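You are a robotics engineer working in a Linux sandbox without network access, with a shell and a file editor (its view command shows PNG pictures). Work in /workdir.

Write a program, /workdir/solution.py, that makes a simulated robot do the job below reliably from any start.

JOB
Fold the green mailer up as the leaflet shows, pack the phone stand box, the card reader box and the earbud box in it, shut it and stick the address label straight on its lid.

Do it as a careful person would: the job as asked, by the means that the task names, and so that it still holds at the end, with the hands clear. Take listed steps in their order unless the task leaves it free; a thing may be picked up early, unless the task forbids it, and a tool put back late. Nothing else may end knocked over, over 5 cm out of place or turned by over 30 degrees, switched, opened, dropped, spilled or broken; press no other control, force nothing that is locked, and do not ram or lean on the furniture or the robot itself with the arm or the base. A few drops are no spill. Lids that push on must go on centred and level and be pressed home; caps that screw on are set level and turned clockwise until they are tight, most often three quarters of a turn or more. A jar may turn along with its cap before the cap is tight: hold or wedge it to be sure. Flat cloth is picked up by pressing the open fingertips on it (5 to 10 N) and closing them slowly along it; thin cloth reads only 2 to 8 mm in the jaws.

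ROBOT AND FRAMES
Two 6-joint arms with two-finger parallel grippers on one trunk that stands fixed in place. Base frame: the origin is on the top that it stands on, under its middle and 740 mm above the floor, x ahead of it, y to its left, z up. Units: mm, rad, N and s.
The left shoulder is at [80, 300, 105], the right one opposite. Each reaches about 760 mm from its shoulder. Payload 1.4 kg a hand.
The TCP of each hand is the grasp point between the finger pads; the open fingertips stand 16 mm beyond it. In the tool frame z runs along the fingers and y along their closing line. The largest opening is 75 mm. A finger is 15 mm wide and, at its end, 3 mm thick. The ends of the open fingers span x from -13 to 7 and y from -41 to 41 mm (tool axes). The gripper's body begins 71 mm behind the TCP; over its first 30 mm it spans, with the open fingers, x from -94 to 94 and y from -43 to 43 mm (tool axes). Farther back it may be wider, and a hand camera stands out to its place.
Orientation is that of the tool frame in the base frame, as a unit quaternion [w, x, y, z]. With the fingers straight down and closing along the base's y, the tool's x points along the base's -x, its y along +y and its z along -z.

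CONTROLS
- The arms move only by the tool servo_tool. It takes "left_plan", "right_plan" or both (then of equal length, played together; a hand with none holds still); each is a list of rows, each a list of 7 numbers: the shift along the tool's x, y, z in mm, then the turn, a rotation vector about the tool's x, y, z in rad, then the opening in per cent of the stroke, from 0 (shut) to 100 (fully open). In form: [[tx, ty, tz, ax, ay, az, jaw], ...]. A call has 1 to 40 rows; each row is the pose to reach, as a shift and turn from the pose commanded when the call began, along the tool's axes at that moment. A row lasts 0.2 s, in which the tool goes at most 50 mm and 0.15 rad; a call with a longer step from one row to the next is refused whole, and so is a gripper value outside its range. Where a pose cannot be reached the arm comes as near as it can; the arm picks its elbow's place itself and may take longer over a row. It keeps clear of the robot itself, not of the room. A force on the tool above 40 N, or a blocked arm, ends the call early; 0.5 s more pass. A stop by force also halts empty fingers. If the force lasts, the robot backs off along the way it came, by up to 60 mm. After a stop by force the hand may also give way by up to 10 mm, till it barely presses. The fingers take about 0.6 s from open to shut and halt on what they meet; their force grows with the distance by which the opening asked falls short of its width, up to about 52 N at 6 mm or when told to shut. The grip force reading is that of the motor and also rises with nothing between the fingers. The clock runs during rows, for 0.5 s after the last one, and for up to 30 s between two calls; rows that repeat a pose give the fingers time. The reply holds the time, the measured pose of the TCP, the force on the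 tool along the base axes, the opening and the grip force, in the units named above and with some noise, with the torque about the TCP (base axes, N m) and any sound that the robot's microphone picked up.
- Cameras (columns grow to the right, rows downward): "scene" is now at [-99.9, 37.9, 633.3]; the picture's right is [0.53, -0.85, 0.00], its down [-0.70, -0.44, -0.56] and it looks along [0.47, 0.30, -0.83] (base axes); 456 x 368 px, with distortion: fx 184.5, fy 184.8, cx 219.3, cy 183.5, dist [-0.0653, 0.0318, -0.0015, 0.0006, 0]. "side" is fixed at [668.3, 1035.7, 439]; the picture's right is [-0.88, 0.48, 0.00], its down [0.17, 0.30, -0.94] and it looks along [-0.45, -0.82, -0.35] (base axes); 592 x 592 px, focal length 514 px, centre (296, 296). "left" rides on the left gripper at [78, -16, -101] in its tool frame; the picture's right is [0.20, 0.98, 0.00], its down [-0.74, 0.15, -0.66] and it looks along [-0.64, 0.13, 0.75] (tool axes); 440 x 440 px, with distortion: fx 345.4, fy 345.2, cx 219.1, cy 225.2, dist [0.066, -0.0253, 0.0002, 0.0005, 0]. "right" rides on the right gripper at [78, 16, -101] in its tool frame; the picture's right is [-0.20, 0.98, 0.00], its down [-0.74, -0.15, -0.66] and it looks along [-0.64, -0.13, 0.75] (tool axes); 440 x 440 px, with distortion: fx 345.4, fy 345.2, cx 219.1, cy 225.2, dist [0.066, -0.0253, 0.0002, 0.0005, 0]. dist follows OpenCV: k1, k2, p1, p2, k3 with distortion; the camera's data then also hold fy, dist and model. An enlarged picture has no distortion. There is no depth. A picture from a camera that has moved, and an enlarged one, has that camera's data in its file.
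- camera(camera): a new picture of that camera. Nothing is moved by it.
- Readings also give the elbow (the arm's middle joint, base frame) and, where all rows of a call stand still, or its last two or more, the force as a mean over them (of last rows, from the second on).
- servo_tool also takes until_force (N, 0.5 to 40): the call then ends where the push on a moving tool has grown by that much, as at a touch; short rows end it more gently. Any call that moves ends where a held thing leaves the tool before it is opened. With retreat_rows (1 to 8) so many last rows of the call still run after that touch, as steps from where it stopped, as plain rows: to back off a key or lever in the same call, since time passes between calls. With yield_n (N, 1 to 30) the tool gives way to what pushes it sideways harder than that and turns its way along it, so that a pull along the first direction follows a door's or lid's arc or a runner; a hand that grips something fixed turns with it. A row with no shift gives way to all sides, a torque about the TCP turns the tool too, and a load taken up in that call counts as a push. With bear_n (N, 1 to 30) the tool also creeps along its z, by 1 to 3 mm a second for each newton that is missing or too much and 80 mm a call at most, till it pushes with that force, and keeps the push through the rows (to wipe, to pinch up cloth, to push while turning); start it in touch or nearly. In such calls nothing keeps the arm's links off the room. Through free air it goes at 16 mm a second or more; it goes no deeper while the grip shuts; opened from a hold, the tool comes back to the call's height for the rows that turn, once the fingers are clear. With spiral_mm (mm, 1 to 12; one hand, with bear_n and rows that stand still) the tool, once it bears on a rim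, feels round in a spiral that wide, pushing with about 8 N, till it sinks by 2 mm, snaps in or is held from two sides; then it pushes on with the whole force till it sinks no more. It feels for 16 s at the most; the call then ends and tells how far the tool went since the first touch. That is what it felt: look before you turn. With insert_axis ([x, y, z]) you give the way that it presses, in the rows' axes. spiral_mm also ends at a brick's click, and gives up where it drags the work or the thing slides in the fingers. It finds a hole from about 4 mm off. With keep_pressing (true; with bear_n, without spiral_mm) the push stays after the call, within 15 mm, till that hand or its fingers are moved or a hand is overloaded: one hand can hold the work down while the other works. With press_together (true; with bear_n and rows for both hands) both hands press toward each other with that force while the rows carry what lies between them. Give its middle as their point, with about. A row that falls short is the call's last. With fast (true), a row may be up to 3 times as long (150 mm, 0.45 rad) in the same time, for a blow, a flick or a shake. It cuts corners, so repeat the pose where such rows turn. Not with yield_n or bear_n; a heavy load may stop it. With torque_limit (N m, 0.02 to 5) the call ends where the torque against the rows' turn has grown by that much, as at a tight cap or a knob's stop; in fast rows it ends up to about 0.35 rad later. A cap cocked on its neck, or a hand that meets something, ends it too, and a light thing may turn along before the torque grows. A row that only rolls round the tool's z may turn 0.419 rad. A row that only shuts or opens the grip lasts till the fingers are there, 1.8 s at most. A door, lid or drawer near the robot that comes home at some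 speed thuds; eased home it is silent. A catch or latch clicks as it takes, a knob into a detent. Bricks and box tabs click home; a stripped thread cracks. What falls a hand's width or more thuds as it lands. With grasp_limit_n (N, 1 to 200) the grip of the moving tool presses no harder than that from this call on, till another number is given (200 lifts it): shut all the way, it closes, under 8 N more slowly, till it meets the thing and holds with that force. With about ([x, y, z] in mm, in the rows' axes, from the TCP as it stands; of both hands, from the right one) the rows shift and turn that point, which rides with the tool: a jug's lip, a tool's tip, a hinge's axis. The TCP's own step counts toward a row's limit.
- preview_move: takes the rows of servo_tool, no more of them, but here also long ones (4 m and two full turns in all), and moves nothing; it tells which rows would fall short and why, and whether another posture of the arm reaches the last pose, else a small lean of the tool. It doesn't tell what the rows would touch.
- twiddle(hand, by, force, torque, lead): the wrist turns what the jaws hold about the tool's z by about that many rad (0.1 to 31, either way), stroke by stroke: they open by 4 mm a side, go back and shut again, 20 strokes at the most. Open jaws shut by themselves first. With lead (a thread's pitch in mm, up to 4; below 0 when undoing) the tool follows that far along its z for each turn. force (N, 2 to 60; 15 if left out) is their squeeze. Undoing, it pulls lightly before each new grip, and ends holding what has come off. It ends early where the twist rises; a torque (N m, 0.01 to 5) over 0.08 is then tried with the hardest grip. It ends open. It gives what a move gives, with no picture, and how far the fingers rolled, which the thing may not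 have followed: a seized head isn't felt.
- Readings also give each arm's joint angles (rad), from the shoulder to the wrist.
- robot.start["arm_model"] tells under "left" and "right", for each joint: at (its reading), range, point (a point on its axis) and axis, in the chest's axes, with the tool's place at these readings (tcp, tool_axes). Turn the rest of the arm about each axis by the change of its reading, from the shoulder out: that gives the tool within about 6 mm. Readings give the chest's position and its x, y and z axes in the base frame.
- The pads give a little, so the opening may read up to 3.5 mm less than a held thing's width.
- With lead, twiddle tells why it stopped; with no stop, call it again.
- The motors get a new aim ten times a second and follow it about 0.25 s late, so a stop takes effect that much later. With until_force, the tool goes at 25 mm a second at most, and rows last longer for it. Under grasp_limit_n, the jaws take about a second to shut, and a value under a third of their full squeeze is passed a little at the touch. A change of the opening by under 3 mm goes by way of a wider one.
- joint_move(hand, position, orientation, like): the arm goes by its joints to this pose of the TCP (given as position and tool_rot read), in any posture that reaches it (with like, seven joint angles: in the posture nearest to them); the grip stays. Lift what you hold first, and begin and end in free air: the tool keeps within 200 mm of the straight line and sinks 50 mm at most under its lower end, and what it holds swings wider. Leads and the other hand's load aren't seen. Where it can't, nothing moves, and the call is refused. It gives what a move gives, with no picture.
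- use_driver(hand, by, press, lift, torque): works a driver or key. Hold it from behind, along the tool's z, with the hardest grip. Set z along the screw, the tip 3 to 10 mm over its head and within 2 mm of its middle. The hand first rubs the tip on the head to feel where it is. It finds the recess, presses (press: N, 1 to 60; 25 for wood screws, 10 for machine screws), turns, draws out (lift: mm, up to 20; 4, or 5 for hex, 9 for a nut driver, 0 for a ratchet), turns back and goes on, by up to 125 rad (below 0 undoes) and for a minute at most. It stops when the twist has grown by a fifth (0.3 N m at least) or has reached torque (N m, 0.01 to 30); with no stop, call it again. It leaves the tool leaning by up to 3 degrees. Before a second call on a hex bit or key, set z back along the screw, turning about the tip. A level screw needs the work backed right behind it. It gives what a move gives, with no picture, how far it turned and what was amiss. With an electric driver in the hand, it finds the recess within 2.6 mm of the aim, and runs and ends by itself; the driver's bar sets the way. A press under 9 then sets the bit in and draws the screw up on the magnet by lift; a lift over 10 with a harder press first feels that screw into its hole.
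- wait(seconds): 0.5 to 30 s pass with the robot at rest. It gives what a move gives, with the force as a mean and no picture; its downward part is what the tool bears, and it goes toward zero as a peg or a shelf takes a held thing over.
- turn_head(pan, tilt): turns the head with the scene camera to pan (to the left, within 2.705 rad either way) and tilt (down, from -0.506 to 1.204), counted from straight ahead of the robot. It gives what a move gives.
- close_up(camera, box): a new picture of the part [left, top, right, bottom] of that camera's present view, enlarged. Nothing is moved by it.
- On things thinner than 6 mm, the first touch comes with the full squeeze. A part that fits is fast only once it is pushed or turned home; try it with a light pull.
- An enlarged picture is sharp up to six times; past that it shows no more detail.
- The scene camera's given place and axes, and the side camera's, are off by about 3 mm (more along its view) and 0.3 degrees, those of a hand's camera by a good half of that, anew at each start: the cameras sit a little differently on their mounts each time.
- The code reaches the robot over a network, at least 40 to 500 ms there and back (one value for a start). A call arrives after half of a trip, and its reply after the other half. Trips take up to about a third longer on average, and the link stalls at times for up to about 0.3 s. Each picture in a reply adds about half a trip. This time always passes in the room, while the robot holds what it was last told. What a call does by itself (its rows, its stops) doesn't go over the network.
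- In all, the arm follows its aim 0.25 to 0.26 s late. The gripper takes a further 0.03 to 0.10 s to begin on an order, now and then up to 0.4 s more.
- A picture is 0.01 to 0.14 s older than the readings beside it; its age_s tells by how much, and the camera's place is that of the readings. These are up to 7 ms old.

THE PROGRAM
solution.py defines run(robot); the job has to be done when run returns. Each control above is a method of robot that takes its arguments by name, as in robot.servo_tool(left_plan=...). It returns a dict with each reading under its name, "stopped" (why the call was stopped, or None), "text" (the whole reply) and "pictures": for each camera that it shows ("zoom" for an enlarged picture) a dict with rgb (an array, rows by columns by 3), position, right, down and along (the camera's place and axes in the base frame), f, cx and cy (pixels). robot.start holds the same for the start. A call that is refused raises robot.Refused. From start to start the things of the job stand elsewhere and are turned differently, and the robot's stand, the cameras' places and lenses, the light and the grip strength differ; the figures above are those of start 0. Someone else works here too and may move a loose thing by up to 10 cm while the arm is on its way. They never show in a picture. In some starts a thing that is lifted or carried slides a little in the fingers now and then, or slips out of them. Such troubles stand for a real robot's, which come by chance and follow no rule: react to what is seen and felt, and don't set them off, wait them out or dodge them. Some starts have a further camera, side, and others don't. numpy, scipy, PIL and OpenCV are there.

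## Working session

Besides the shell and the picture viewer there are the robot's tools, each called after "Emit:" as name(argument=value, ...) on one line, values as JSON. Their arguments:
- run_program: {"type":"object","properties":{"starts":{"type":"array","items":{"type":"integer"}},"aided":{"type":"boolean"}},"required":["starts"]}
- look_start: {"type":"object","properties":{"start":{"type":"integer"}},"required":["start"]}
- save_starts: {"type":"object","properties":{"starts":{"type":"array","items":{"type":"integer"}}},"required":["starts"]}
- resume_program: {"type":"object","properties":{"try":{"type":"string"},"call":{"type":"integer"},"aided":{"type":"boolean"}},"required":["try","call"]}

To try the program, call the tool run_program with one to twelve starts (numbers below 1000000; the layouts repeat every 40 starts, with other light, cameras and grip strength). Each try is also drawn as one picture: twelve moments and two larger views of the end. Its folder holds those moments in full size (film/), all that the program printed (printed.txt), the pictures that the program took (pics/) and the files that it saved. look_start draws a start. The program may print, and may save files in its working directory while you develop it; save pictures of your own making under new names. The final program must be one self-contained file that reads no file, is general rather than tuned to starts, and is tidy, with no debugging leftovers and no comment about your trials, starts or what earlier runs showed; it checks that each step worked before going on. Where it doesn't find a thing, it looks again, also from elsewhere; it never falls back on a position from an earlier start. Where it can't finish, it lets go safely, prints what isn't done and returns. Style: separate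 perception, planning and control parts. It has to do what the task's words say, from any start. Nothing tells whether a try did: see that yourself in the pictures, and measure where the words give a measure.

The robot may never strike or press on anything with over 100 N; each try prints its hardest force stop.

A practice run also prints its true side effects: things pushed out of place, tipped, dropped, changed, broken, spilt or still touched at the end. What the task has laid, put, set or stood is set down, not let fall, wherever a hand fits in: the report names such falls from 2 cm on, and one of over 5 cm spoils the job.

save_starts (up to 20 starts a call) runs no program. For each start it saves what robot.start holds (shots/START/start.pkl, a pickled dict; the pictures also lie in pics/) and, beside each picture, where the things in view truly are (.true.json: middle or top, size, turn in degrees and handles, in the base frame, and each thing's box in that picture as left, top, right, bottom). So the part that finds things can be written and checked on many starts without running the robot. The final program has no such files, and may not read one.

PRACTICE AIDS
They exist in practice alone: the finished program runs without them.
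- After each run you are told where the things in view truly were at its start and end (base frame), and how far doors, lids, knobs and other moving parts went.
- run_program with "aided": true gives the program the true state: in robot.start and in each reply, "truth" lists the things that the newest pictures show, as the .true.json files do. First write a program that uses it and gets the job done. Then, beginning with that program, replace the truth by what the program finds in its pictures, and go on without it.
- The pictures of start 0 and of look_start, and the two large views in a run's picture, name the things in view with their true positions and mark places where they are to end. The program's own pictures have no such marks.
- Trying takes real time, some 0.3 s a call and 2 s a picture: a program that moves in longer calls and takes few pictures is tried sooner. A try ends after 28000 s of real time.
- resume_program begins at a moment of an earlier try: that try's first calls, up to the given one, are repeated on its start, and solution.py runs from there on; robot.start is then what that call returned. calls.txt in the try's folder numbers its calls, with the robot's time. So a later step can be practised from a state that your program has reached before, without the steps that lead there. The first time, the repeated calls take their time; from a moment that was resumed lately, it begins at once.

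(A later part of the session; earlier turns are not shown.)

```bash
cd /workdir; for s in 120 139 122 129 142; do echo "=== $s"; sed -n '/DONE shut_lid/,$p' runs/090_start$s/log.txt | grep -v "TRUE\|IN phone\|  lay " | head -n 24 | cut -c1-110; done; sed -n '/def carry_label/,/def plan_dab/p' dev/p5_moves.py; grep -n "def label_source" -A8 dev/p*.py | head -20; ls runs/090_start121/pics | tail -12;  ls runs/090_start129/pics | grep -n "" | sed -n '120,150p' | tr '\n' ' '
```

```text
=== 120
DONE shut_lid call 785 t=1647 cpu=89 [320.  20.] -21 front=90 back=89 lid=93 tuck=92 fe+=90 be+=91 outer+=89 t
   label believed [ 181.  619. -104.] true (array([181., 617.,  75.]), 76.0, 0)
PLAN left 0.5 b146 d40 -> b-36 d31 hold [ -0. -16.]b98 d64
  take [-306  483   90] e [1 0 0] f0 l0.0 w0.3 g50 [4 2 1] M[-3  0] y-0 t0 lid=91 tuck=89 top+=82 wing+=100 wi
  peel [-309  481  129] e [ 0 -2 -1] f0 l0.0 w0.3 g51 [3 2 0] M[-3  0] y-0 t0 lid=91 tuck=89 top+=82 wing+=100
  peel [-308  481  178] e [ 1 -1 -3] f0 l0.0 w0.3 g51 [ 0 -1 -2] M[-3  0] y-0 t0 lid=91 tuck=89 top+=82 wing+=
   see123 scene True 174/210 err [ 3 -1] 0.4 t0 0.1s
  feel -3.2
  down [  2 -17  68] e [ 2 -1 -4] f0 l0.0 w0.0 g40 [3 4 8] M[-3  1] y1 t0 lid=91 tuck=89 top+=82 inner+=98 win
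  open [-31  52  87] e [1 2 0] f0 l0.0 w10.0 g0 [-2  0 -3] M[-4  1] y1 t0 lid=91 tuck=89 top+=82 inner+=98 win
  off [-51  64 104] e [1 0 3] f0 l0.0 w10.0 g0 [ 0 -2 -4] M[-4  1] y1 t0 lid=91 tuck=89 top+=82 inner-=89 wing
  off [-67  74 134] e [ 1 -1  2] f0 l0.0 w10.0 g0 [-1 -1 -3] M[-4  1] y1 t0 lid=91 tuck=89 inner-=89 wing-=100
PLAN left 0.2 b-72 d77 -> b-72 d77 
   see124 left True 52/79 err [ 3 -2] -0.5 t0 1.0s
  feel -4.3
stick_label: the lid did not stay shut
  at call 834
   see125 scene True 99/134 err [3 0] -0.0 t0 0.1s lid=71~3(91) tuck=64~6(89)
   see126 scene True 98/130 err [3 0] -0.0 t0 0.1s lid=71~3(91) tuck=64~6(89)
PLAN left 0.2 b-72 d77 -> b-72 d77 
   see127 left False 98/130 err [3 0] -0.0 t0 1.0s lid=71~3(91) tuck=64~6(89)
   see128 scene True 95/120 err [3 0] -0.0 t0 0.1s lid=71~2(91) tuck=64~6(89)
  feel -4.8
DONE stick_label call 850 t=1799 cpu=97 [319.  22.] -20 front=90 back=91 lid=92 tuck=92 fe+=91 be+=91 outer+=9
=== 139
DONE shut_lid call 829 t=1740 cpu=80 [316.  16.] -19 front=90 back=89 lid=93 tuck=92 fe+=91 be+=91 outer+=88 t
   label believed [ 261.  566. -127.] true (array([259., 563.,  75.]), 53.0, 0)
PLAN left 0.4 b127 d31 -> b-36 d31 hold [ -0. -16.]b98 d64
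  take [-213  458   88] e [ 0 -1  1] f0 l0.0 w0.0 g57 [5 0 1] M[-2  0] y-1 t0 lid=91 tuck=89 inner+=89 top-=86
  peel [-214  458  128] e [ 0 -2  0] f0 l0.0 w0.0 g57 [ 1  0 -3] M[-2  0] y-1 t0 lid=91 tuck=89 inner+=89 top-
  peel [-216  458  179] e [-1 -1  0] f0 l0.0 w0.0 g57 [ 0  0 -2] M[-2  0] y-1 t0 lid=91 tuck=89 inner+=89 top-
   see120 scene True 168/212 err [3 0] 0.7 t0 0.5s
  feel -2.6
  down [  1 -17  68] e [ 1 -1 -4] f0 l0.0 w0.2 g44 [2 1 9] M[-3  0] y-1 t0 lid=91 tuck=89 top-=86 wing-=99
  open [-33  54  85] e [ 0  4 -1] f0 l0.0 w9.8 g0 [ 1 -1 -4] M[-4 -1] y0 t0 lid=91 tuck=89 top-=86 wing-=99
  off [-52  63 102] e [ 0 -1  1] f0 l0.0 w9.8 g0 [ 1 -1 -4] M[-4 -1] y0 t0 lid=91 tuck=89 top-=86 wing-=99
  off [-67  75 132] e [1 0 0] f0 l0.0 w9.8 g0 [ 0 -2 -3] M[-4 -1] y0 t0 lid=91 tuck=89 top-=86 wing-=99
PLAN left 0.2 b-72 d77 -> b-72 d77 
   see121 left True 51/78 err [4 1] -0.2 t0 0.8s
  feel -4.2
stick_label: the lid did not stay shut
  at call 876
   see122 scene True 97/133 err [4 1] 0.2 t0 0.1s lid=72~3(91) tuck=64~6(89)
   see123 scene True 104/127 err [4 1] 0.2 t0 0.1s lid=72~3(91) tuck=64~6(89)
PLAN left 0.2 b-72 d77 -> b-72 d77 
   see124 left False 104/127 err [4 1] 0.2 t0 1.1s lid=72~3(91) tuck=64~6(89)
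   see125 scene True 84/113 err [4 1] 0.2 t0 0.2s lid=72~2(91) tuck=64~6(89)
  feel -4.5
DONE stick_label call 892 t=1884 cpu=88 [317.  18.] -19 front=90 back=91 lid=92 tuck=92 fe+=91 be+=91 outer+=9
=== 122
DONE shut_lid call 989 t=2072 cpu=149 [317.  24.] -21 front=90 back=90 lid=92 tuck=92 fe+=91 be+=91 outer+=90 
   label believed [  13.  566. -117.] true (array([ 13., 563.,  75.]), 64.0, 0)
PLAN left 0.7 b174 d60 -> b-0 d36 hold [ -0. -15.]b131 d64
  take [-455  363   91] e [ 1  1 -1] f0 l0.0 w0.3 g60 [ 0  0 -1] M[-1 -3] y-0 t0 tuck=89 top+=92 wing+=101 top
  peel [-450  364  124] e [ 7  2 -9] f0 l0.0 w0.3 g60 [ -2  -2 -20] M[-1 -3] y-0 t0 tuck=89 top+=92 wing+=101 
stick_label: the label did not come off
  at call 1004
   see174 scene True 130/134 err [3 2] 0.1 t0 0.1s
   see175 scene True 129/131 err [3 2] 0.1 t0 0.4s
   label believed [  39.  550. -118.] true (array([ 38., 547.,  75.]), 62.0, 0)
PLAN left 0.8 b173 d60 -> b-0 d36 hold [ -0. -15.]b131 d64
  take [-427  355   92] e [ 1 -1  0] f0 l0.0 w0.0 g59 [0 0 0] M[-2 -3] y-0 t0 lid=91 tuck=89 top+=92 wing+=101
  peel [-422  357  125] e [ 7  1 -8] f0 l0.0 w0.0 g59 [ -3  -3 -19] M[-2 -3] y-0 t0 lid=91 tuck=89 top+=92 win
stick_label: the label did not come off
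  at call 1030
   see176 scene True 127/130 err [3 2] 0.1 t0 0.1s
   see177 scene True 127/130 err [3 2] 0.1 t0 0.1s
   label believed [  67.  535. -118.] true (array([ 66., 531.,  75.]), 62.0, 0)
PLAN left 1.0 b-168 d59 -> b12 d35 hold [30. 18.]b131 d64
  take [-396  350   91] e [ 0 -1 -1] f0 l0.0 w0.1 g56 [1 3 1] M[-2 -3] y-0 t0 lid=91 tuck=89 top+=92 wing+=101
  peel [-392  352  126] e [ 5  1 -7] f0 l0.0 w0.1 g57 [ -3   2 -19] M[-2 -3] y-0 t0 lid=91 tuck=89 top+=92 win
  peel [-380  341  166] e [ 20 -10 -18] f0 l0.0 w0.1 g58 [  0   0 -26] M[-2 -3] y-0 t0 lid=91 tuck=89 top+=92 
   see178 scene True 127/130 err [3 2] 0.0 t0 0.4s
  feel -3.3
=== 129
DONE shut_lid call 842 t=1674 cpu=79 [317.  20.] -21 front=90 back=90 lid=93 tuck=92 fe+=90 be+=90 outer+=90 t
   label believed [ 37. 494. -97.] true (array([ 48., 491.,  75.]), 83.0, 0)
PLAN left 1.2 b-166 d70 -> b-0 d36 hold [ -0. -15.]b131 d64
  take [-394  313   94] e [ 1 -2  0] f0 l0.0 w0.0 g53 [4 2 0] M[-2 -2] y-1 t0 lid=91 tuck=89 top+=91 inner+=88
  peel [-399  309  131] e [-1 -6 -3] f0 l0.0 w0.0 g53 [ -3  -1 -20] M[-2 -2] y-1 t0 lid=91 tuck=89 top+=91 inn
  peel [-390  298  174] e [ 10 -16 -11] f0 l0.0 w0.3 g54 [ -2   2 -28] M[-2 -2] y-1 t0 lid=91 tuck=89 top+=91 
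   see125 scene True 107/131 err [3 1] 0.6 t0 0.1s
  feel -4.6
  down [  2 -17  67] e [ 3 -2 -5] f0 l0.0 w0.0 g37 [-2 -6  7] M[-2 -2] y-1 t0 lid=91 tuck=89 top+=91 inner+=88
  open [-33  49  86] e [ 0 -1  0] f0 l0.0 w10.1 g0 [ 1  0 -3] M[-2 -2] y-1 t0 lid=91 tuck=89 top+=91 wing+=100
  off [-54  49 103] e [ 1 -1  0] f0 l0.0 w10.1 g0 [ 1  1 -3] M[-2 -2] y-1 t0 lid=91 tuck=89 top+=91 top-=79 in
  off [-73  48 136] e [ 0 -2  1] f0 l0.0 w10.1 g0 [ 2  1 -2] M[-2 -2] y-1 t0 lid=91 tuck=89 top-=79 inner-=100
stick_label: the label is not seen on the lid
  at call 882
   see126 scene True 92/93 err [3 1] 0.7 t0 0.0s inner-=92~6(100)
   see127 scene True 128/131 err [3 1] 0.6 t0 0.2s inner-=92~6(100)
PLAN left 0.2 b-72 d77 -> b-72 d77 
   see128 left True 63/81 err [3 1] 0.6 t0 0.1s
  feel -0.1
stick_label: the lid did not stay shut
  at call 900
   see129 scene True 90/100 err [3 2] 0.3 t0 0.0s lid=72~3(91) tuck=64~6(89) inner-=92~6(100)
   see130 scene True 90/99 err [3 2] 0.3 t0 0.0s lid=72~3(91) tuck=64~6(89) inner-=92~6(100)
stick_label: the label was not found
=== 142
DONE shut_lid call 866 t=1969 cpu=105 [320.  19.] -20 front=90 back=90 lid=93 tuck=92 fe+=89 be+=91 outer+=90 
   label believed [ 159.  538. -123.] true (array([156., 536.,  75.]), 57.0, 0)
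PLAN left 0.6 b148 d59 -> b-12 d35 hold [ -0. -16.]b98 d64
  take [-313  391   91] e [ 1 -3 -1] f0 l0.0 w0.0 g54 [-1 -1  0] M[-4 -3] y0 t0 lid=91 tuck=89 top+=85 wing+=9
  peel [-310  389  125] e [ 5 -5 -8] f0 l0.0 w0.0 g53 [ -2   2 -19] M[-4 -3] y0 t0 lid=91 tuck=89 top+=85 wing
stick_label: the label did not come off
  at call 885
   see136 scene True 134/166 err [4 1] -0.0 t0 0.1s
   see137 scene True 140/159 err [4 1] -0.1 t0 0.4s
   label believed [ 158.  537. -120.] true (array([155., 534.,  76.]), 61.0, 0)
PLAN left 0.5 b156 d47 -> b-12 d35 hold [ -0. -16.]b98 d64
  take [-311  396   95] e [-4  2  6] f0 l0.0 w9.1 g56 [11  0  6] M[-4 -2] y0 t0 lid=91 tuck=89 top+=85 wing+=9
  STOP stopped in row 9 (left hand): the held thing left the tool; the comman
  peel [-308  393  129] e [ 0 -1 -2] f0 l0.0 w0.0 g43 [ 2  0 -3] M[-4 -2] y0 t0 lid=91 tuck=89 top+=85 wing+=9
  peel [-309  393  180] e [ 1 -1 -2] f0 l0.0 w0.0 g43 [ 2 -1 -2] M[-4 -2] y0 t0 lid=91 tuck=89 top+=85 wing+=9
   see138 scene True 131/157 err [4 1] -0.1 t0 0.6s
  feel -2.3
  down [  3 -17  69] e [ 3 -1 -3] f0 l0.0 w0.0 g41 [0 1 6] M[-4 -2] y0 t0 lid=91 tuck=89 top+=85 wing+=99 top-
  open [-32  53  84] e [ 1  3 -2] f0 l0.0 w10.2 g0 [ 1  0 -4] M[-4 -2] y0 t0 lid=91 tuck=89 top+=85 wing+=99 t
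  off [-54  56 102] e [ 1  1 -1] f0 l0.0 w10.2 g0 [ 1  0 -2] M[-5 -2] y0 t0 lid=91 tuck=89 top+=85 top-=86 win
  off [-72  61 132] e [ 0  2 -3] f0 l0.0 w10.2 g0 [ 2  0 -3] M[-5 -2] y0 t0 lid=91 tuck=89 top-=86 wing-=100
stick_label: the label is not seen on the lid
  at call 951
   see139 scene True 93/111 err [5 1] -0.2 t0 0.1s
def carry_label(angles, source, targets, shoulder):
    """Takes the label by a corner of its overhang, peels it off and lays it at one of some poses, all in the mailer's frame.

    The fingers lie in the plane of the overhang, bent up. The far edge droops and sticks first, so they come down in an arc round that.
    A wrist at the end of its range has to swing the fingers away from its shoulder as it rises."""
    bearing, flip, up, lay, target, swing = grid(np.arange(-100, 101, 10), (90, -90), np.radians((0, 12, 24, 36, 48, 60, 70, 78)),
                                                 np.radians((12, 24, 36)), np.arange(len(targets)), (0, 1))
    grips, targets = poses_at(tool_axes(bearing - 90, 0, flip), np.array([34, 35, 0]), (1, 0, TIP)), np.array(targets)[target]
    taken, peeling, peeled, laid = (T @ np.array([turn_about(LABEL_BEND, EX * a) for a in np.unique(turns)])[np.unique(turns, return_inverse=True)[1]] @ grips
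                                    for T, turns in ((source, up), (source, 1.08 * up), (source, 1.18 * up), (targets, lay)))
    under = moved(taken, np.outer(np.sin(up), 4 * source[:3, 1] - 19.7 * EZ) + EZ)
    length, back = LABEL_BEND[1] + LABEL.size[1] / 2, -laid[:, :3, 2]
    bias = (bearing / 70) ** 2 + (up - 0.35) ** 2 + 2 * lay + target * 0.1 + 4 * swing

    def raised(poses, height, turn):
        swung = rot(unit(np.cross(source[:3, 3] - shoulder, EZ)) * turn) @ poses[:, :3, :3]
        return moved(np.where(swing[:, None, None], poses_at(swung, poses[:, :3] @ [1, 0, TIP, 1], (1, 0, TIP)), poses), height * EZ)

    def lowered(height):
        return moved(laid, (height + 1) * EZ - (length - np.sqrt(length ** 2 - np.clip(height - 10, 0, 45) ** 2)) * targets[:, :3, 1])

    stations = [Station(moved(under, 28 * source[:3, 1] + 5 * EZ), 32.0, angles, bias=bias, tag="above")]
    stations += [Station(poses, opening, angles, grip=("label", "lid"), keep=True, tag=tag) for poses, opening, tag in (
        (under, 32.0, "under"), (taken, 0.0, "take"), (raised(peeling, 40, 0.19), 0.0, "peel"), (raised(peeled, 90, 0.5), 0.0, "peel"),
        *((lowered(height), 0.0, "lay") for height in (90, 55, 45, 35, 20, 0)),
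        (moved(laid, 5 * EZ), 10.0, "open"), (moved(laid, 5 * EZ + 28 * back), 10.0, "off"), (moved(laid, 25 * EZ + 50 * back), 10.0, "off"))]
    stations[5].swing = np.inf
    return stations


def roll_side(angles, tag):
    """One fingertip rolls the inner wall over and down while the other comes to back the outer wall.

    An inner wall whose crease has gone soft would not take the outer wall up, so then the fingertip raises that first.
    The hand leans along the wall, so that in the end its palm can press the fold down between the fingers."""
    name, s = "inner" + tag, SIDES[tag]
    lean, x = grid(np.radians((48, 50)), (-24, -30))
    walls = (name, "top" + tag, "outer" + tag, "front ear" + tag, "back ear" + tag)
    first = angles.get("outer" + tag, 0), angles.get("top" + tag, 0) + angles.get(name, 0)

    def at(outer, roll, tilt, y=None, short=0.0, **more):
        shape = side_at(angles, tag, max(outer, first[0]), max(roll, first[1]))
        tilt, y = np.radians(tilt), y or np.interp(roll, (52, 100, 135), (201, 207, 210))
        across = s * np.cos(tilt) * EY - np.sin(tilt) * EZ
        point, push = face(name if y > 175 else "outer" + tag, shape, (0, s * y))
        back, back_push = face("outer" + tag, shape, (0, s * 150))
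        opening = min(FULL, (back - point) @ back_push / (across @ back_push) + np.interp(roll, (60, 125, 180), (14, 3, 0)))
        if y < 190:
            opening = np.interp(outer, (30, 90), (8, 30))
        turned = np.array([rot(across * s * a) @ axes(np.cross(across, s * EX), y=-s * across) for a in lean])
        corners = finger_points(opening, s)[0]
        poses = touching(turned, point - short * push, push, opening, s)
        return Station(moved(poses, np.outer(x, EX)), opening, shape, touch=walls, grip=walls[:5 if roll > 115 else 0 if short else 1 if y > 190 else 3],
                       push=None if short else push, spot=corners.mean(0), **more)

    if first[1] > SOFT:
        way = [(outer, 0, 54, 161) for outer in np.linspace(first[0], 91, 4)] + [(90, 0, 50, 180), (90, 80, 40, 195), (90, 100, 26)]
    else:
        tilts = np.interp((0, 0.3, 0.6, 0.8, 1), (0, 1), (np.clip(112 - sum(first), 30, 60), 26))
        way = list(zip((first[0], 78, 90, 90, 90), (0, 24, 48, 76, 100), tilts))
    way += [(90, 118, 20), (90, 135, 14), (90, 150, 8), (90, 165, 3)]
    stations = [at(*way[0], short=16, bias=-lean, tag="near")] + [at(*each, keep=True) for each in way]
    last = at(90, 179, 0, keep=True, tag="squeeze")
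    return stations + [last, last.like(last.poses, opening=32.0, tag="open"), last.like(moved(last.poses, 46 * EZ + 15 * EX), opening=32.0, tag="off")]


def transfer(angles, size, source, targets, rise):
    """Takes a box across its width from one pose to one of some others, over which it comes down by a shift, all in the mailer's frame."""
    turn, lean, target = grid(np.arange(4) if size[0] < 60 else (0, 2), np.radians(np.arange(-45, 46, 9)), np.arange(len(targets)))
    grips = poses_at(np.array([rot(EZ * t * np.pi / 2) @ rot(EY * a) @ axes(-EZ, y=EY) for t, a in zip(turn, lean)]),
                     np.outer(4 + 6 * np.abs(lean), EZ), (1, 0, TIP))
    taken, put = source @ grips, np.array(targets)[target] @ grips
    wide, snug = min(size[1] + 22, FULL), size[1] + 9
    return [Station(moved(taken, 45 * EZ), wide, angles, bias=5 * lean ** 2 + target * 0.02, tag="above")] + [
        Station(poses, opening, angles, touch=("table",), grip=("pile",), keep=True, tag=tag) for poses, opening, tag in (
            (taken, wide, "take"), (moved(taken, 40 * EZ), size[1], "lifted"), (moved(put, rise), size[1], "over"),
            (moved(put, 14 * EZ), size[1], "near"), (put, snug, "put"), (moved(put, rise), snug, "off"))]


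HOLD_AXES = all_axes((90, 77, 64, 51, 40, 28))[::2]


def drag(room, angles, name, by):
    """Draws a box over the table by a shift, with the shut fingertips on its top."""
    box, back = room.things[name], inv(room.place)
    poses = touching(HOLD_AXES, apply(back @ box.pose, box.size[2] * EZ), -EZ)
    first = Station(moved(poses, 25 * EZ), 0.0, angles, touch=(name,), bias=3 * (1 + poses[:, 2, 2]), tag="above")
    ways = np.linspace((0, 0, 0), by, 2 + int(np.linalg.norm(by) / 50))
    return [first] + [first.like(moved(poses, back[:3, :3] @ way), things={name: Box(shift(way) @ box.pose, box.size)}) for way in (*ways, by + 25 * EZ)]


def drag_blank(angles, path):
    """Draws the flat blank along some places, with the shut fingertips on its middle."""
    poses = touching(HOLD_AXES, np.array([-70, 0, CARD]), -EZ)
    first = Station(moved(poses, 25 * EZ), 0.0, angles, touch=("table", "floor", "back"), bias=3 * (1 + poses[:, 2, 2]), tag="above")
    return [first] + [first.like(poses, place=place) for place in path] + [first.like(first.poses, place=path[-1])]


def hold_down(room, places, during, under="floor"):
    """Presses a panel down with the shut fingers at one of some places, the first being liked best, during another hand's stations."""
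    places = [xy for xy in places if room.bears(xy)]
    if not places:
        return None
    height = face("lid", during[-1].angles, (-190, 0))[0][2] if under == "lid" else CARD + room.filled
    poses = np.vstack([touching(HOLD_AXES, np.array([x, y, height]), -EZ) for x, y in places])
    bias = 3 * (1 + poses[:, 2, 2]) + np.repeat(np.arange(len(places)), len(HOLD_AXES)) * 0.5
    picked = sorted({0, *np.linspace(len(during) // 2, len(during) - 1, 4).astype(int)})
    stations = []
    for each in (during[i] for i in picked[::-1]):
        T = panel_poses(np.eye(4), each.angles)["back" if under == "back" else "floor"]
        stations.append(Station(T @ poses, 0.0, each.angles, touch=(under, "outer+", "outer-", "table", under + " ear+", under + " ear-"),
                                bias=0.0 if stations else bias, keep=bool(stations), tag="down", press=PRESS))
        stations[-1].place = each.place
    return stations + [stations[-1].like(moved(poses, 14 * EZ), tag="near")]


def hold_ear(angles, name, during):
    """Takes a back ear from above and presses it on the floor, so that the back wall is upright during another hand's stations."""
    s, (lean, flip) = SIDES[name[-1]], grid(np.radians(np.arange(-10, 81, 10)), (1, -1))
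    grips = poses_at(np.array([rot(-s * EZ * a) @ axes(EX, y=EZ * f) for a, f in zip(lean, flip)]), np.array([-98, s * 136, CARD / 2]), (1, 0, TIP))
    upright = {"back": 91, name: np.clip(angles[name], 75, 100)}

    def at(shape, opening=CARD, out=0, **more):
        poses = panel_poses(np.eye(4), shape)[name] @ moved(grips, -out * grips[:, :3, 2])
        return Station(poses, opening, shape, touch=("back",), grip=(name,), keep=True, **more)

    stations = [at({**each.angles, **upright}, tag="down", press=20) for each in during[::-4]]
    stations[0].keep, stations[0].bias = False, (lean - 0.5) ** 2
    return stations + [at(angles, tag="grip"), at(angles, 30, tag="astride"), at(angles, 30, 45, tag="near")]


def back_stop(during):
    """Stands the shut fingers behind the back wall, so that the mailer cannot slide from another hand's stations."""
    y = apply(during[-1].pose, (0, 0, TIP))[1]
    stop = poke("back", {**during[0].angles, "back": 90}, (-86, y), short=1.0, axes_=HOLD_AXES, tag="stop")
    return [stop, stop.like(moved(stop.poses, -20 * EX), angles=during[0].angles, tag="near")]


def dab_label(angles, height):
    """Presses on the nine parts of the label in turn."""
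    spots = [LABEL_SPOT + np.array([30 * i, 33 * j * (-1) ** i]) for i in (1, 0, -1) for j in (-1, 0, 1)]
    first = Station(touching(HOLD_AXES, np.r_[spots[0], height + 14], -EZ), 0.0, angles, touch=("lid",), bias=3 * (1 + HOLD_AXES[:, 2, 2]))
    return [first] + [first.like(touching(HOLD_AXES, np.r_[spot, height], -EZ), press=10) for spot in spots]


def places(*each, sides=(1,)):
    return [flat_pose(x, y * side, np.radians(yaw) * side) for x, y, yaw in each for side in sides]


# Places for the mailer at which the arms' joints allow a move; some come with their mirror images.
BOTH = (1, -1)
FLAT_PLACES = places((370, -38, -23), (363, -82, -14), (368, 0, -25), (346, 20, -19), (320, 20, -20), (355, 80, -20), sides=BOTH) + places((310, 0, 0))
BACK_PLACES = places((370, -95, -17), (365, -80, -14), (345, -110, -25), (335, -60, -80), (320, -80, -90), (365, -90, 0), sides=BOTH)
EAR_PLACES = places((310, 0, 0), (335, 0, 0)) + places((320, 20, -20), sides=BOTH)
SIDE_PLACES = {tag: places((310, 0, 170), (300, -30, 180), (340, 0, 160), (300, -30, -160), (335, 20, 140), (300, 70, 152), sides=[-s]) for tag, s in SIDES.items()}
WING_PLACES = {tag: places((300, 0, 0), (300, 70, 0), (290, 90, 180), (280, -95, 150), (290, 60, -30), sides=[-s]) for tag, s in SIDES.items()}
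PACK_PLACES = places((280, 0, -140), (290, 50, -100), (300, 90, -50), sides=BOTH)
LID_PLACES = places((290, -90, -150), (325, -80, -130), (345, 80, -30), (290, -110, 0), sides=BOTH)
WORK_PLACES = [FLAT_PLACES[0], EAR_PLACES[0], SIDE_PLACES["+"][0], SIDE_PLACES["-"][0]]


BERTH = 25.0  # how far the boxes are kept from the blank
GOOD_PLAN = 2.8  # plans that cost more than this leave little room for error


class Plan:
    """Which hand works along which stations, and where the other holds the mailer."""

    def __init__(self, cost, hand, stations, holder=None):
        self.cost, self.hand, self.stations, self.holder = cost, hand, stations, holder


def other(hand):
    return HANDS[1 - HANDS.index(hand)]


def side_of(room, hand):
    """On which side of the mailer a hand works when the arms do not cross."""
    return np.sign(room.kins[hand].side * room.place[1, 1])


def shoulder_on(room, side):
    """Where the shoulder of the hand that works on a side lies, in the mailer's frame."""
    return apply(inv(room.place), room.kins[max(HANDS, key=lambda hand: side * side_of(room, hand))].base)


def plan_move(room, variants, holds=None):
    """The best of some variants of a move, each a list of stations, with either hand; None if there is none.

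    holds(stations) gives the stations of the hand that keeps the mailer still meanwhile."""
    found = []
    for hand in HANDS:
        for stations in variants(side_of(room, hand)):
            cost = room.chain(hand, stations)
            if np.isfinite(cost):
                found.append(Plan(cost, hand, stations))
    best = None
    for plan in sorted(found, key=lambda p: p.cost)[:5]:
        if best is not None and plan.cost > best.cost - 0.5:
            break
        if holds is not None:
            plan.holder = holds(plan.stations, side_of(room, plan.hand))
            plan.cost += 0.5 * room.chain(other(plan.hand), plan.holder, [room.sweep(plan.hand, plan.stations)]) if plan.holder else np.inf
        if plan.cost < (np.inf if best is None else best.cost):
            best = plan
    return best


def work_side(stations):
    """On which side of the mailer's middle line a move ends."""
    return 1 if apply(stations[-1].pose, (0, 0, TIP))[1] > 0 else -1


def from_side(stations, side):
    """The same stations with the hand on one side of the mailer's middle line."""
    stations[0].bias = np.where(side * (stations[0].poses @ [0, 0, -80, 1])[:, 1] >= 0, stations[0].bias, np.inf)
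    return stations


def room_to_rise(room, angles, name):
    """The least clearance of the mailer while a flat wall rises."""
    return min(room.card_clearance(room.place, {**angles, name: a}) for a in (4, 10, 20, 35, 55, 90))


def pinch_spots(room, name):
    """Where along its crease a flap has the table under it."""
    panel = PANELS[name]
    return [along for along in FLAPS[name][1] if room.bears((panel.pivot + along * panel.axis - 4.5 * outward(name))[:2], margin=-4)]


def plan_pinch(room, angles, name):
    if room_to_rise(room.without(*room.things), angles, name) < -0.5:
        return None
    for most in (55, 46, 38, 30):
        plan = plan_move(room, lambda side: [pinch(name, angles, along, most) for along in pinch_spots(room, name)])
        if plan:
            return plan
    return None


def plan_fold_back(room, angles, most):
    """The lid sweeps over the floor, so the other hand holds a flat side wall.

    The arm that the lid points to can hardly get under it, and a level hand can hardly get there past the robot."""
    def variants(side):
        moves = [fold_back(angles, -side * along, reach, most) for along in (78, 45) for reach in (115, 146)]
        for stations in moves:
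            level = stations[0].poses[:, 2, 2] > -0.3
            stations[0].bias = stations[0].bias + 24 * level + 20 * (abs(shoulder_on(room, side)[1]) < abs(shoulder_on(room, -side)[1]) - 50)
        return moves

    def holds(stations, side):
        return hold_down(room, [(x, -side * y) for y in (120, 140, 160) for x in (10, 30, -15)], stations)
    return plan_move(room, variants, holds)


def plan_bend_front(room, angles):
    for most in (153, 149, 145):
        plan = plan_move(room, lambda side: [bend_front(angles, room.place, most)])
        if plan:
            return plan
    return None


def plan_crease_back(room, angles):
    def holds(stations, side):
        s, places = -work_side(stations), [(-82, 80), (-82, 50), (-90, 80), (-88, 125), (-88, 150), (-82, 0), (-82, -80), (-88, -140)]
        return hold_down(room, [(x, y * s) for x, y in places], [each for each in stations if each.tag in ("grip", "up")], "back")

    if room_to_rise(room, angles, "back") < 2:
        return None
    for most in (100, 90):
        plan = plan_move(room, lambda side: [from_side(crease_back(angles, room.place, most), s) for s in (1, -1)], holds)
        if plan:
            return plan
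    return None


def plan_ear(room, angles, name):
    s = SIDES[name[-1]]
    return plan_move(room, lambda side: [fold_ear(angles, name)],
                     lambda stations, side: hold_down(room, [(0, 0), (0, -30 * s), (20, -30 * s), (0, -60 * s), (20, -60 * s)], stations))


def plan_side(room, angles, tag, variants):
    """The other hand holds the floor, or the far side wall while that lies flat."""
    s = SIDES[tag]
    far = angles.get("outer" + opposite(tag), 0)
    places = [(x, -y * s) for y in (20, 45, 70) for x in (0, 25)] + [(x, -125 * s) for x in (0, 25) if far < 10]
    return plan_move(room, variants, lambda stations, side: hold_down(room, places, stations))


def plan_curl(room, angles, tag):
    return plan_side(room, angles, tag, lambda side: [curl_side(angles, tag)])


def plan_roll(room, angles, tag):
    """A back wall that leans out keeps its ear too high for the roll, so the other hand stands it up."""
    def variants(side):
        return [roll_side({**angles, "back": 90}, tag)]

    def holds(stations, side):
        return room.bears((-25, -105 * SIDES[tag])) and hold_ear(angles, "back ear" + opposite(tag), stations)

    if not room.bears((-10, 100 * SIDES[tag]), (30, 100 * SIDES[tag])):
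        return None
    if angles["back"] < 85 and angles["inner" + opposite(tag)] + angles["top" + opposite(tag)] < 150:
        return plan_move(room, variants, holds)
    return plan_side(room, angles, tag, variants)


def plan_lean_lid(room, angles):
    return plan_move(room, lambda side: [lean_lid(angles, side * along) for along in (75, -75)],
                     lambda stations, side: hold_down(room, [(x, -y * work_side(stations)) for y in (30, 60) for x in (0, 25)], stations))


def plan_wing(room, angles, name, goal=160.0):
    s = SIDES[name[-1]]
    return plan_move(room, lambda side: [fold_wing(angles, name, goal)],
                     lambda stations, side: hold_down(room, [(x, -y * s) for y in (20, 50) for x in (20, 0, 35)], stations))


def plan_bend_tuck(room, angles):
    """The other hand holds the mailer down by the pile in it."""
    return plan_move(room, lambda side: [bend_tuck(angles, s, 106) for s in (1, -1)],
                     lambda stations, side: hold_down(room, [PILE[:2, 3]], stations, "pile"))


def plan_tuck_in(room, angles):
    def variants(side):
        return [tuck_in(angles, finger) for finger in (1, -1)]

    plan = plan_move(room, variants, lambda stations, side: back_stop(stations))
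    if not plan and (plan := plan_move(room, variants)):
        plan.cost += GOOD_PLAN
    return plan


SHUT = {"back": 90, "lid": 90, "tuck": 90, "wing+": 92, "wing-": 92}
LABEL_SPOT = (-1.0, 17.0)  # where the leaflet has the label's middle


def label_source(room):
    """Where the label lies, in the mailer's frame."""
    return inv(room.place) @ room.things["label"].pose @ shift(2 * EZ)


def plan_label(room, angles):
    """Plans to take the label to the shut lid. The other hand holds it down while the first comes free."""
    angles = {**angles, **SHUT}
    targets = [flat_pose(*LABEL_SPOT, yaw, face("lid", angles, (-190, 0))[0][2]) for yaw in (-np.pi / 2, np.pi / 2)]

    def holds(stations, side):
        off = np.sign(apply(stations[-4].pose, (0, 0, TIP))[:2] - LABEL_SPOT)
        return hold_down(room, [LABEL_SPOT - off * xy for xy in ((0, 0), (0, 33), (30, 0), (30, 33))], stations[-4:], "lid")
    return plan_move(room, lambda side: [carry_label(angles, label_source(room), targets, shoulder_on(room, side))], holds)


def plan_dab(room, angles):
dev/p5_moves.py:594:def label_source(room):
dev/p5_moves.py-595-    """Where the label lies, in the mailer's frame."""
dev/p5_moves.py-596-    return inv(room.place) @ room.things["label"].pose @ shift(2 * EZ)
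dev/p5_moves.py-597-
dev/p5_moves.py-598-
dev/p5_moves.py-599-def plan_label(room, angles):
dev/p5_moves.py-600-    """Plans to take the label to the shut lid. The other hand holds it down while the first comes free."""
dev/p5_moves.py-601-    angles = {**angles, **SHUT}
dev/p5_moves.py-602-    targets = [flat_pose(*LABEL_SPOT, yaw, face("lid", angles, (-190, 0))[0][2]) for yaw in (-np.pi / 2, np.pi / 2)]
--
dev/p5_v3.py:525:def label_source(room):
dev/p5_v3.py-526-    """Where the label lies, in the mailer's frame."""
dev/p5_v3.py-527-    return inv(room.place) @ room.things["label"].pose @ shift(2 * EZ)
dev/p5_v3.py-528-
dev/p5_v3.py-529-
dev/p5_v3.py-530-def plan_label(room, angles):
dev/p5_v3.py-531-    """Plans to take the label to the shut lid. The other hand holds it down while the first comes free."""
dev/p5_v3.py-532-    angles = {**angles, **SHUT}
dev/p5_v3.py-533-    targets = [flat_pose(*LABEL_SPOT, yaw, face("lid", angles, (-190, 0))[0][2]) for yaw in (-np.pi / 2, np.pi / 2)]
935_zoom.json
935_zoom.png
938_left.json
938_left.png
939_zoom.json
939_zoom.png
946_zoom.json
946_zoom.png
948_zoom.json
948_zoom.png
949_zoom.json
949_zoom.png
120:1050_scene.png 121:1052_scene.json 122:1052_scene.png 123:1054_scene.json 124:1054_scene.png 125:1056_scene.json 126:1056_scene.png 127:1061_scene.json 128:1061_scene.png 129:1063_scene.json 130:1063_scene.png 131:1065_scene.json 132:1065_scene.png 133:1067_scene.json 134:1067_scene.png 135:1069_scene.json 136:1069_scene.png 137:1073_scene.json 138:1073_scene.png 139:1074_zoom.json 140:1074_zoom.png 141:1075_zoom.json 142:1075_zoom.png 143:1076_scene.json 144:1076_scene.png 145:1077_left.json 146:1077_left.png 147:1078_zoom.json 148:1078_zoom.png 149:1080_scene.json 150:1080_scene.png 
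```

```bash
cd /workdir; cat dev/vv.py; grep -n "def shows" -A16 dev/p8_job.py;  grep -n "def locate" -A30 dev/p8_job.py; grep -n "def fit" -A45 dev/p7_eyes.py
```

```text
"""vv.py cols size run_start:num ... -> m.png (with believed outline if o)"""
from lib2 import *
cols,size=int(sys.argv[1]),int(sys.argv[2]); ims=[]
for a in sys.argv[3:]:
    d,n=a.split(':'); r,s=d.split('_'); v,b0,sp,b1,ta,ok,tr=undump(f'/workdir/runs/{r}_start{s}/v%03d.pkl'%int(n.rstrip('o')))
    im=np.ascontiguousarray((255*(v.rgb[:,:,::-1]/255.)**0.7).astype(np.uint8))
    if n[-1]=='o':
        for k,T in CARD_SHAPE.poses(b1).items():
            o=PANELS[k].outline; cv2.polylines(im,[v.project(apply(T,np.c_[o,np.zeros(len(o))])).astype(np.int32)],True,(0,0,255),1)
    im=cv2.resize(im,(size,size),interpolation=cv2.INTER_AREA); cv2.putText(im,a,(3,14),0,.5,(0,255,255),1); ims.append(im)
while len(ims)%cols: ims.append(0*ims[0])
cv2.imwrite('/workdir/m.png',np.vstack([np.hstack(ims[i:i+cols]) for i in range(0,len(ims),cols)]))
329:    def shows(self, name, T, hand):
330-        """Whether a thing is seen in a pose of the mailer's frame: from a hand, from the head or from above."""
331-        def seen(view):
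332-            return self.eyes.sees_top(view, name, self.room.place @ T)
333-
334-        def shown_from(eye):
335-            return 3 * np.sum(~CARD_SHAPE.hides(panel_poses(self.room.place, self.angles), eye, corners, np.zeros(4, int)))
336-
337-        corners = apply(self.room.place @ T, [(*xy, SHAPES[name].size[2] + 2) for xy in rectangle(*SHAPES[name].size[:2])])
338-        return (seen(self.eyes.hand_view(hand)) or seen(self.eyes.head_view(corners.mean(0), 120))
339-                or self.go_to_see(hand, corners.mean(0), shown_from) and seen(self.eyes.hand_view(hand)))
340-
341-    def pack(self, name):
342-        """Puts a box in the middle of the mailer, on what lies there."""
343-        on_pile, hand = PILE @ shift(self.room.filled * EZ), min(HANDS, key=lambda h: np.linalg.norm(self.arms[h].tip - self.room.place[:3, 3]))
344-        if not (self.failures and self.shows(name, on_pile, hand)):
345-            if self.failures:
128:    def locate(self, name, hand=None):
129-        """Finds a thing that should be near where it was: from a hand, else from the head with the arms out of its sight."""
130-        eyes, point = self.eyes, np.r_[self.eyes.belief[name][:2], SHAPES[name].foot]
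131-        if not (hand and eyes.find_box(eyes.hand_view(hand), name) or eyes.find_box(eyes.turn_head(point), name)):
132-            self.refresh()
133-            self.unblock(point, 70)
134-            if not eyes.find_box(eyes.whole_view(), name):
135-                self.search([name])
136-        self.refresh()
137-
138-    def survey(self):
139-        """Finds the things, and learns how each arm errs by looking at the blank from several postures."""
140-        eyes = self.eyes
141-        if not (eyes.find_blank(eyes.scene_view(eyes.head)) or any(eyes.find_blank(eyes.turn_head(point)) for point in SCAN)):
142-            raise Trouble("the mailer was not found")
143-        view = eyes.scene_view(eyes.head)
144-        missing = self.scan([name for name in self.loose if not eyes.find_box(view, name)])
145-        aims = apply(self.room.place, [(x, y, 0) for x in (-90, 0, 80) for y in (-130, 0, 130)])
146-        for hand in sorted(HANDS, key=lambda h: np.linalg.norm(self.arms[h].tip - aims[4])):
147-            arm, used = self.arms[hand], []
148-            self.make_way(other(hand), [np.array([[*aims[4][:2], z, 200] for z in (100, 300)])])
149-            for _ in range(8):
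150-                q = lookouts(self.room, {}, hand, arm.mount, aims, (260, 380), self.rng, [self.balls(other(hand))])
151-                if len(q):
152-                    fresh = np.min([np.minimum(np.linalg.norm(q - each, axis=1), 1.3) for each in used], 0) if used else 0
153-                    self.travel(*[[(hand, each, FULL)] for each in q[np.argsort(0.3 * np.linalg.norm(q - arm.true_q, axis=1) - fresh)[:3]]])
154-                    if eyes.fit(eyes.hand_view(hand), "mailer", rough=len(used) < 3):
155-                        used.append(arm.true_q)
156-                    self.refresh()
157-                if len(used) == 5:
158-                    break
60:    def fit(self, view, name, rough=False):
61-        """Fits a thing to a picture, and takes over what that tells if the fit is good."""
62-        shape, camera, values = SHAPES[name], view.eye(self[view.source]), self[name]
63-        H = np.vstack([self.sensitivity(view.source, view.eye), np.eye(len(self.mean))[self.slot[name]]])
64-        L = np.linalg.cholesky(H @ self.doubt @ H.T + 1e-10 * np.eye(len(H)))
65-
66-        def model(z):
67-            y = L @ z
68-            return camera @ pose(rot(y[3:6]), y[:3]), shape.poses(values + y[6:])
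69-
70-        z = fit_outline(view, shape, model, np.zeros(len(H)), 9) if rough else np.zeros(len(H))
71-        if shape is CARD_SHAPE:
72-            z, doubt, parts, met = best_fit(view, shape, model, fit_edges(view, shape, model, z, (12, 7, 4))[0] if rough else z)
73-        else:
74-            z, doubt, parts, met = fit_edges(view, shape, model, z, (7, 4, 2.5, 2))
75-        good = met.sum() >= max(15, 0.5 * len(met)) and np.abs(z).max() < 5
76-        if good:
77-            gain = self.doubt @ np.linalg.solve(L, H).T
78-            self.mean = self.mean + gain @ z
79-            self.doubt = self.doubt + gain @ (doubt - np.eye(len(z))) @ gain.T
80-            view.pose = view.eye(self[view.source])
81-        self.sought, self.met = parts, met
82-        return good
83-
84-
85-def top_view(view, image, height, low, high, cell):
86-    """An image of a view as seen from above on a level plane, rows along x, and where the view shows that plane."""
87-    x, y = np.meshgrid(np.arange(low[0], high[0], cell), np.arange(low[1], high[1], cell), indexing="ij")
88-    uv = view.project(np.stack([x, y, 0 * x + height], -1))
89-    return view.sample(image, uv), view.clear(uv)
90-
91-
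92-def search_mailer(view, cell=5.0, radius=66):
93-    """Where the flat blank best covers the green in a picture, and what share of it is seen there."""
94-    low = np.array([-500.0, -1000.0])
95-    green, clear = top_view(view, view.colour("green"), CARD, low, (1000, 1000), cell)
96-    votes, best = (np.where(green > 0.04, 1, -1) * clear).astype(np.float32), (0, None)
97-    for yaw in np.radians(np.arange(0, 360, 5)):
98-        stamp = np.zeros((2 * radius + 1,) * 2, np.float32)
99-        for panel in PANELS.values():
100-            cv2.fillPoly(stamp, [np.round((panel.outline @ rot(EZ * yaw)[:2, :2].T)[:, ::-1] / cell + radius).astype(np.int32)], 1)
101-        _, score, _, at = cv2.minMaxLoc(cv2.matchTemplate(votes, stamp, cv2.TM_CCORR) / stamp.sum())
102-        if score > best[0]:
103-            best = score, [*(low + (np.array(at[::-1]) + radius) * cell), wrap(yaw)]
104-    return best[1], best[0]
105-
--
260:    def fit(self, view, name, rough=False):
261-        good = self.belief.fit(view, name, rough)
262-        self.recall(self.belief)
263-        return good
264-
265-    def find_box(self, view, name):
266-        return self.seek_box(view, name) or name in ITEMS and self.seek_box(view, name, pale=True)
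267-
268-    def seek_box(self, view, name, pale=False):
269-        """Looks for a box anywhere in a picture; one from the head is enlarged for it."""
270-        shape, known = SHAPES[name], name in self.belief
271-        if pale:
272-            view.heighten(shape.colour)
273-        for xy in search_box(view, shape, self.belief[name] if known else None)[:3]:
274-            if shape is LABEL and feeder_side(view, xy, best_yaw(view, shape, xy))[1] < 0.5:
275-                continue
276-            close = self.head_view(np.r_[xy, shape.foot], 0.5 * shape.size[0] + 50) if view.source == "scene" else view
277-            if pale:
278-                close.heighten(shape.colour)
279-            xy = [*search_box(close, shape, xy), xy][0]
280-            yaw, was = best_yaw(close, shape, xy), self.belief[name][2] if known else 0.0
281-            yaw = was + wrap(yaw - was, np.pi / 2 if shape.size[0] == shape.size[1] else np.pi)
282-            before = copy.deepcopy(self.belief)
283-            self.belief.put(name, [*xy, feeder_side(close, xy, yaw)[0] if shape is LABEL else yaw], [12, 12, 0.2])
284-            if self.fit(close, name, rough=shape is not LABEL):
285-                return True
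286-            self.recall(before)
287-        return False
288-
289-    def sees_top(self, view, name, T):
290-        """Whether most of a box's top, in some pose, shows the box's colour."""
291-        shape = SHAPES[name]
292-        x, y = np.meshgrid(*[np.linspace(-0.4, 0.4, 9) * size for size in shape.size[:2]])
293-        uv = view.project(apply(T, np.stack([x, y, 0 * x + shape.size[2]], -1)))
294-        shown = view.sample(view.colour(shape.colour), uv)[view.clear(uv)]
295-        return len(shown) > 10 and np.mean(shown > 0.05) > 0.4
296-
297-    def find_blank(self, view):
298-        place, share = search_mailer(view)
299-        if share < 0.3:
300-            return False
301-        self.belief.put("mailer", np.r_[place, np.zeros(len(CARD_SHAPE.creases))], np.r_[10, 10, 0.06, np.full(len(CARD_SHAPE.creases), 0.1)])
302-        self.ground = Ground(view, self.place)
303-        self.ground.add(view)
304-        return self.fit(self.head_view(apply(self.place, (-60, 0, 0)), 240), "mailer")
305-
```

```bash
cd /workdir; grep -n "LABEL_BEND\b" dev/p[0-8]_[gspcmwej]*.py | head -3; grep -n "^LABEL\|FEEDER" dev/p0_geom.py dev/p1_see.py dev/p4_plan.py dev/p7_eyes.py | cut -c1-200; for f in runs/0[6-8]*/log.txt; do if grep -q "  peel " $f; then echo "$f $(grep -B2 -m1 '  peel ' $f | grep PLAN | cut -c1-36) | $(grep -m1 'label believed' $f | cut -c18-38) | $(grep -m2 '  peel ' $f | sed -E 's/.* e (\[[^]]*\]).* w([0-9.]+) g[0-9]+ (\[[^]]*\]).*/\1 \3/' | tr '\n' ' ')"; fi; done; python3 dev/vv.py 3 420 090_121:137 090_129:125 090_122:178
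```

```text
dev/p5_moves.py:249:LABEL_BEND = (0, 15.3, 0)  # the label's overhang bends about this line along its x
dev/p5_moves.py:260:    taken, peeling, peeled, laid = (T @ np.array([turn_about(LABEL_BEND, EX * a) for a in np.unique(turns)])[np.unique(turns, return_inverse=True)[1]] @ grips
dev/p5_moves.py:263:    length, back = LABEL_BEND[1] + LABEL.size[1] / 2, -laid[:, :3, 2]
dev/p7_eyes.py:9:FEEDER, LEAFLET = (120, 118, 75), (420, 195, 270)
dev/p7_eyes.py:10:LABEL = BoxShape("white", (100, 92, 0.2), FEEDER[2])
dev/p7_eyes.py:11:LABEL_AHEAD = 37.0  # how far the label's middle lies from the feeder's, along the label's y
dev/p7_eyes.py:131:    bodies = [patch(BoxShape(None, FEEDER), flat_pose(*xy, a) @ shift(-LABEL_AHEAD * EY)) & ~label for a in yaws]
dev/p7_eyes.py:137:    return {"feeder": Box(place, FEEDER), "label": Box(place @ shift((0, LABEL_AHEAD, LABEL.foot - 2)), (*LABEL.size[:2], 4))}
runs/085_start25/log.txt PLAN left 0.7 b-86 d37 -> b124 d22 h |  [116. 622. -61.] tru | [ 3  0 -3] [-1  0 -3] [ 1 -1 -2] [ 5  0 -4] 
runs/087_start52/log.txt PLAN left 0.4 b140 d31 -> b-36 d31 h |  [ 213.  587. -114.]  | [1 1 2] [ 1  0 -3] [1 2 1] [ 2  0 -3] 
runs/087_start54/log.txt PLAN left 0.5 b148 d22 -> b-56 d22 h |  [186. 616. -87.] tru | [ 0 -1  2] [ 1  1 -3] [ 0 -1  1] [ 0  0 -3] 
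runs/087_start77/log.txt PLAN right 1.7 b33 d54 -> b36 d31 ho |  [141.  -5.  71.] tru | [ 2 -2  0] [ 0  1 -3] [ 2 -1  1] [-2 -5 -4] 
runs/088_start101/log.txt PLAN left 0.5 b157 d47 -> b-12 d35 h |  [ 138.  563. -117.]  | [ 11  -2 -12] [  1   6 -15] [-2 -1  0] [ 2  1 -1] 
runs/088_start105/log.txt PLAN left 0.8 b-87 d34 -> b124 d22 h |  [118. 620. -61.] tru | [3 1 1] [ 2  0 -3] [ 0  1 -1] [ 0  0 -3] 
runs/088_start116/log.txt PLAN left 0.6 b-141 d35 -> b-134 d27 |  [189. 111. -74.] tru | [ 2  4 -5] [ 0 -1 -4] [ 1  0 -1] [ 1  1 -2] 
runs/088_start95/log.txt PLAN left 0.5 b120 d27 -> b-46 d27 h |  [ 306.  529. -124.]  | [-1  0  1] [ 1  0 -3] [-1  0  1] [ 2  0 -3] 
runs/088_start97/log.txt PLAN left 0.5 b163 d29 -> b-56 d22 h |  [112. 604. -67.] tru | [-2 -3  1] [ 0 -2 -2] [-1 -2  1] [ 0 -1 -2] 
```

View /workdir/m.png

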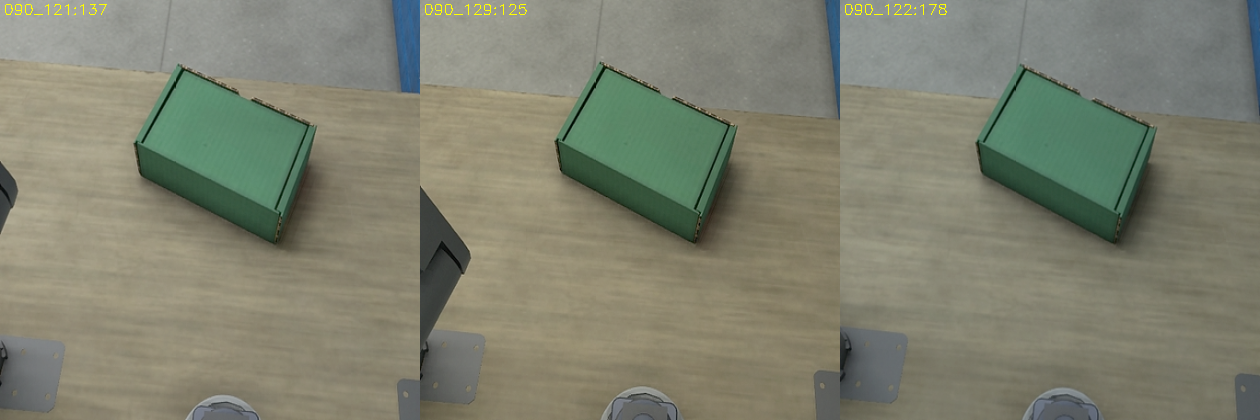

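```bash
cd /workdir; sed -n '/DONE shut_lid/,$p' runs/088_start101/log.txt | grep "label\|PLAN\|take\|peel" | head -12 | cut -c1-90; grep -h "DONE survey" runs/090_start12[12]/log.txt | cut -c1-50; ls runs/090_start122/pics | grep png | sort -n | awk -F_ '$1>990 && $1<1090' | tr '\n' ' '; echo; ls runs/090_start121/pics | grep png | sort -n | awk -F_ '$1>880' | tr '\n' ' '; ls runs/090_start122 runs/090_start122/film | grep -v pkl | tr '\n' ' '; sed -n '/def main/,$p' dev/e.py; python3 - <<'E'
import cv2,glob,re,numpy as np
ims=[]
for s,lo in ((122,1030),(142,900)):
    fs=sorted([f for f in glob.glob(f'/workdir/runs/090_start{s}/pics/*_left.png')],key=lambda f:int(re.findall(r'(\d+)_left',f)[0]))
    for f in fs[-5:-1]:
        im=cv2.resize(cv2.imread(f),(400,400)); cv2.putText(im,f[-22:],(3,14),0,.5,(0,255,255),1); ims.append(im)
cv2.imwrite('/workdir/m.png',np.vstack([np.hstack(ims[:4]),np.hstack(ims[4:])]))
E
```

```text
   label believed [ 139.  564. -117.] true (array([137., 562.,  75.]), 63.0, 0)
PLAN left 0.5 b157 d47 -> b-12 d35 hold [ -0. -16.]b98 d64
  take [-325  418   90] e [ 1 -1  0] f0 l0.0 w0.1 g54 [4 1 0] M[-3 -2] y0 t0 tuck=89 top+=
  peel [-316  416  119] e [ 11  -2 -12] f0 l0.0 w0.1 g54 [  1   6 -15] M[-3 -2] y0 t0 tuck
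stick_label: stopped in row 10 (left hand): the force on the tool passed its limit at 53 N
   label believed [ 165.  548. -116.] true (array([163., 546.,  75.]), 64.0, 0)
PLAN left 0.5 b144 d44 -> b-24 d34 hold [ -0. -16.]b98 d64
  take [-297  412   90] e [0 0 0] f0 l0.0 w0.0 g57 [-1 -1  0] M[-4 -2] y0 t0 front=89 lid=
  peel [-300  411  131] e [-2 -1  0] f0 l0.0 w0.0 g56 [ 2  1 -1] M[-4 -2] y0 t0 front=89 l
  peel [-300  412  181] e [-1 -1 -1] f0 l0.0 w0.0 g57 [ 1 -1 -3] M[-4 -2] y0 t0 front=89 l
PLAN left 0.2 b-72 d77 -> b-72 d77 
DONE stick_label call 1066 t=2128 cpu=107 [320.  19.] -19 front=92 back=90 lid=94 tuck=92 
DONE survey call 50 t=77 cpu=7 [307. 279.] 0 
DONE survey call 49 t=76 cpu=7 [240. 241.] -15 
991_zoom.png 994_left.png 996_scene.png 997_zoom.png 1004_left.png 1005_zoom.png 1010_left.png 1011_zoom.png 1014_right.png 1015_zoom.png 1040_zoom.png 1041_zoom.png 1042_zoom.png 1045_scene.png 1046_zoom.png 1049_left.png 1060_scene.png 1061_zoom.png 1062_zoom.png 1063_scene.png 1064_left.png 1065_zoom.png 1067_left.png 1069_scene.png 1070_zoom.png 1072_left.png 1086_scene.png 1087_zoom.png 1088_zoom.png 1089_scene.png 
893_zoom.png 894_zoom.png 895_zoom.png 898_scene.png 899_zoom.png 902_left.png 915_scene.png 916_zoom.png 934_right.png 935_zoom.png 938_left.png 939_zoom.png 946_zoom.png 948_zoom.png 949_zoom.png runs/090_start122: calls.txt film film.png log.txt pics printed.txt s01_shut_lid.png s02_headshut_lid.png solution.py  runs/090_start122/film: 00_0s.png 01_184s.png 02_700s.png 03_1201s.png 04_1796s.png 05_2105s.png 06_2150s.png 07_2272s.png 08_2280s.png 09_2305s.png 10_2324s.png 11_2332s.png def main(robot):
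    c=(PX if 'PX' in globals() else X).get(robot,1)
    for steps in c.stages().values():
        for f,*a in steps: c.do(f.__name__+''.join('_'+x.replace(' box','') for x in a if isinstance(x,str)),f,*a,tries=7)
```

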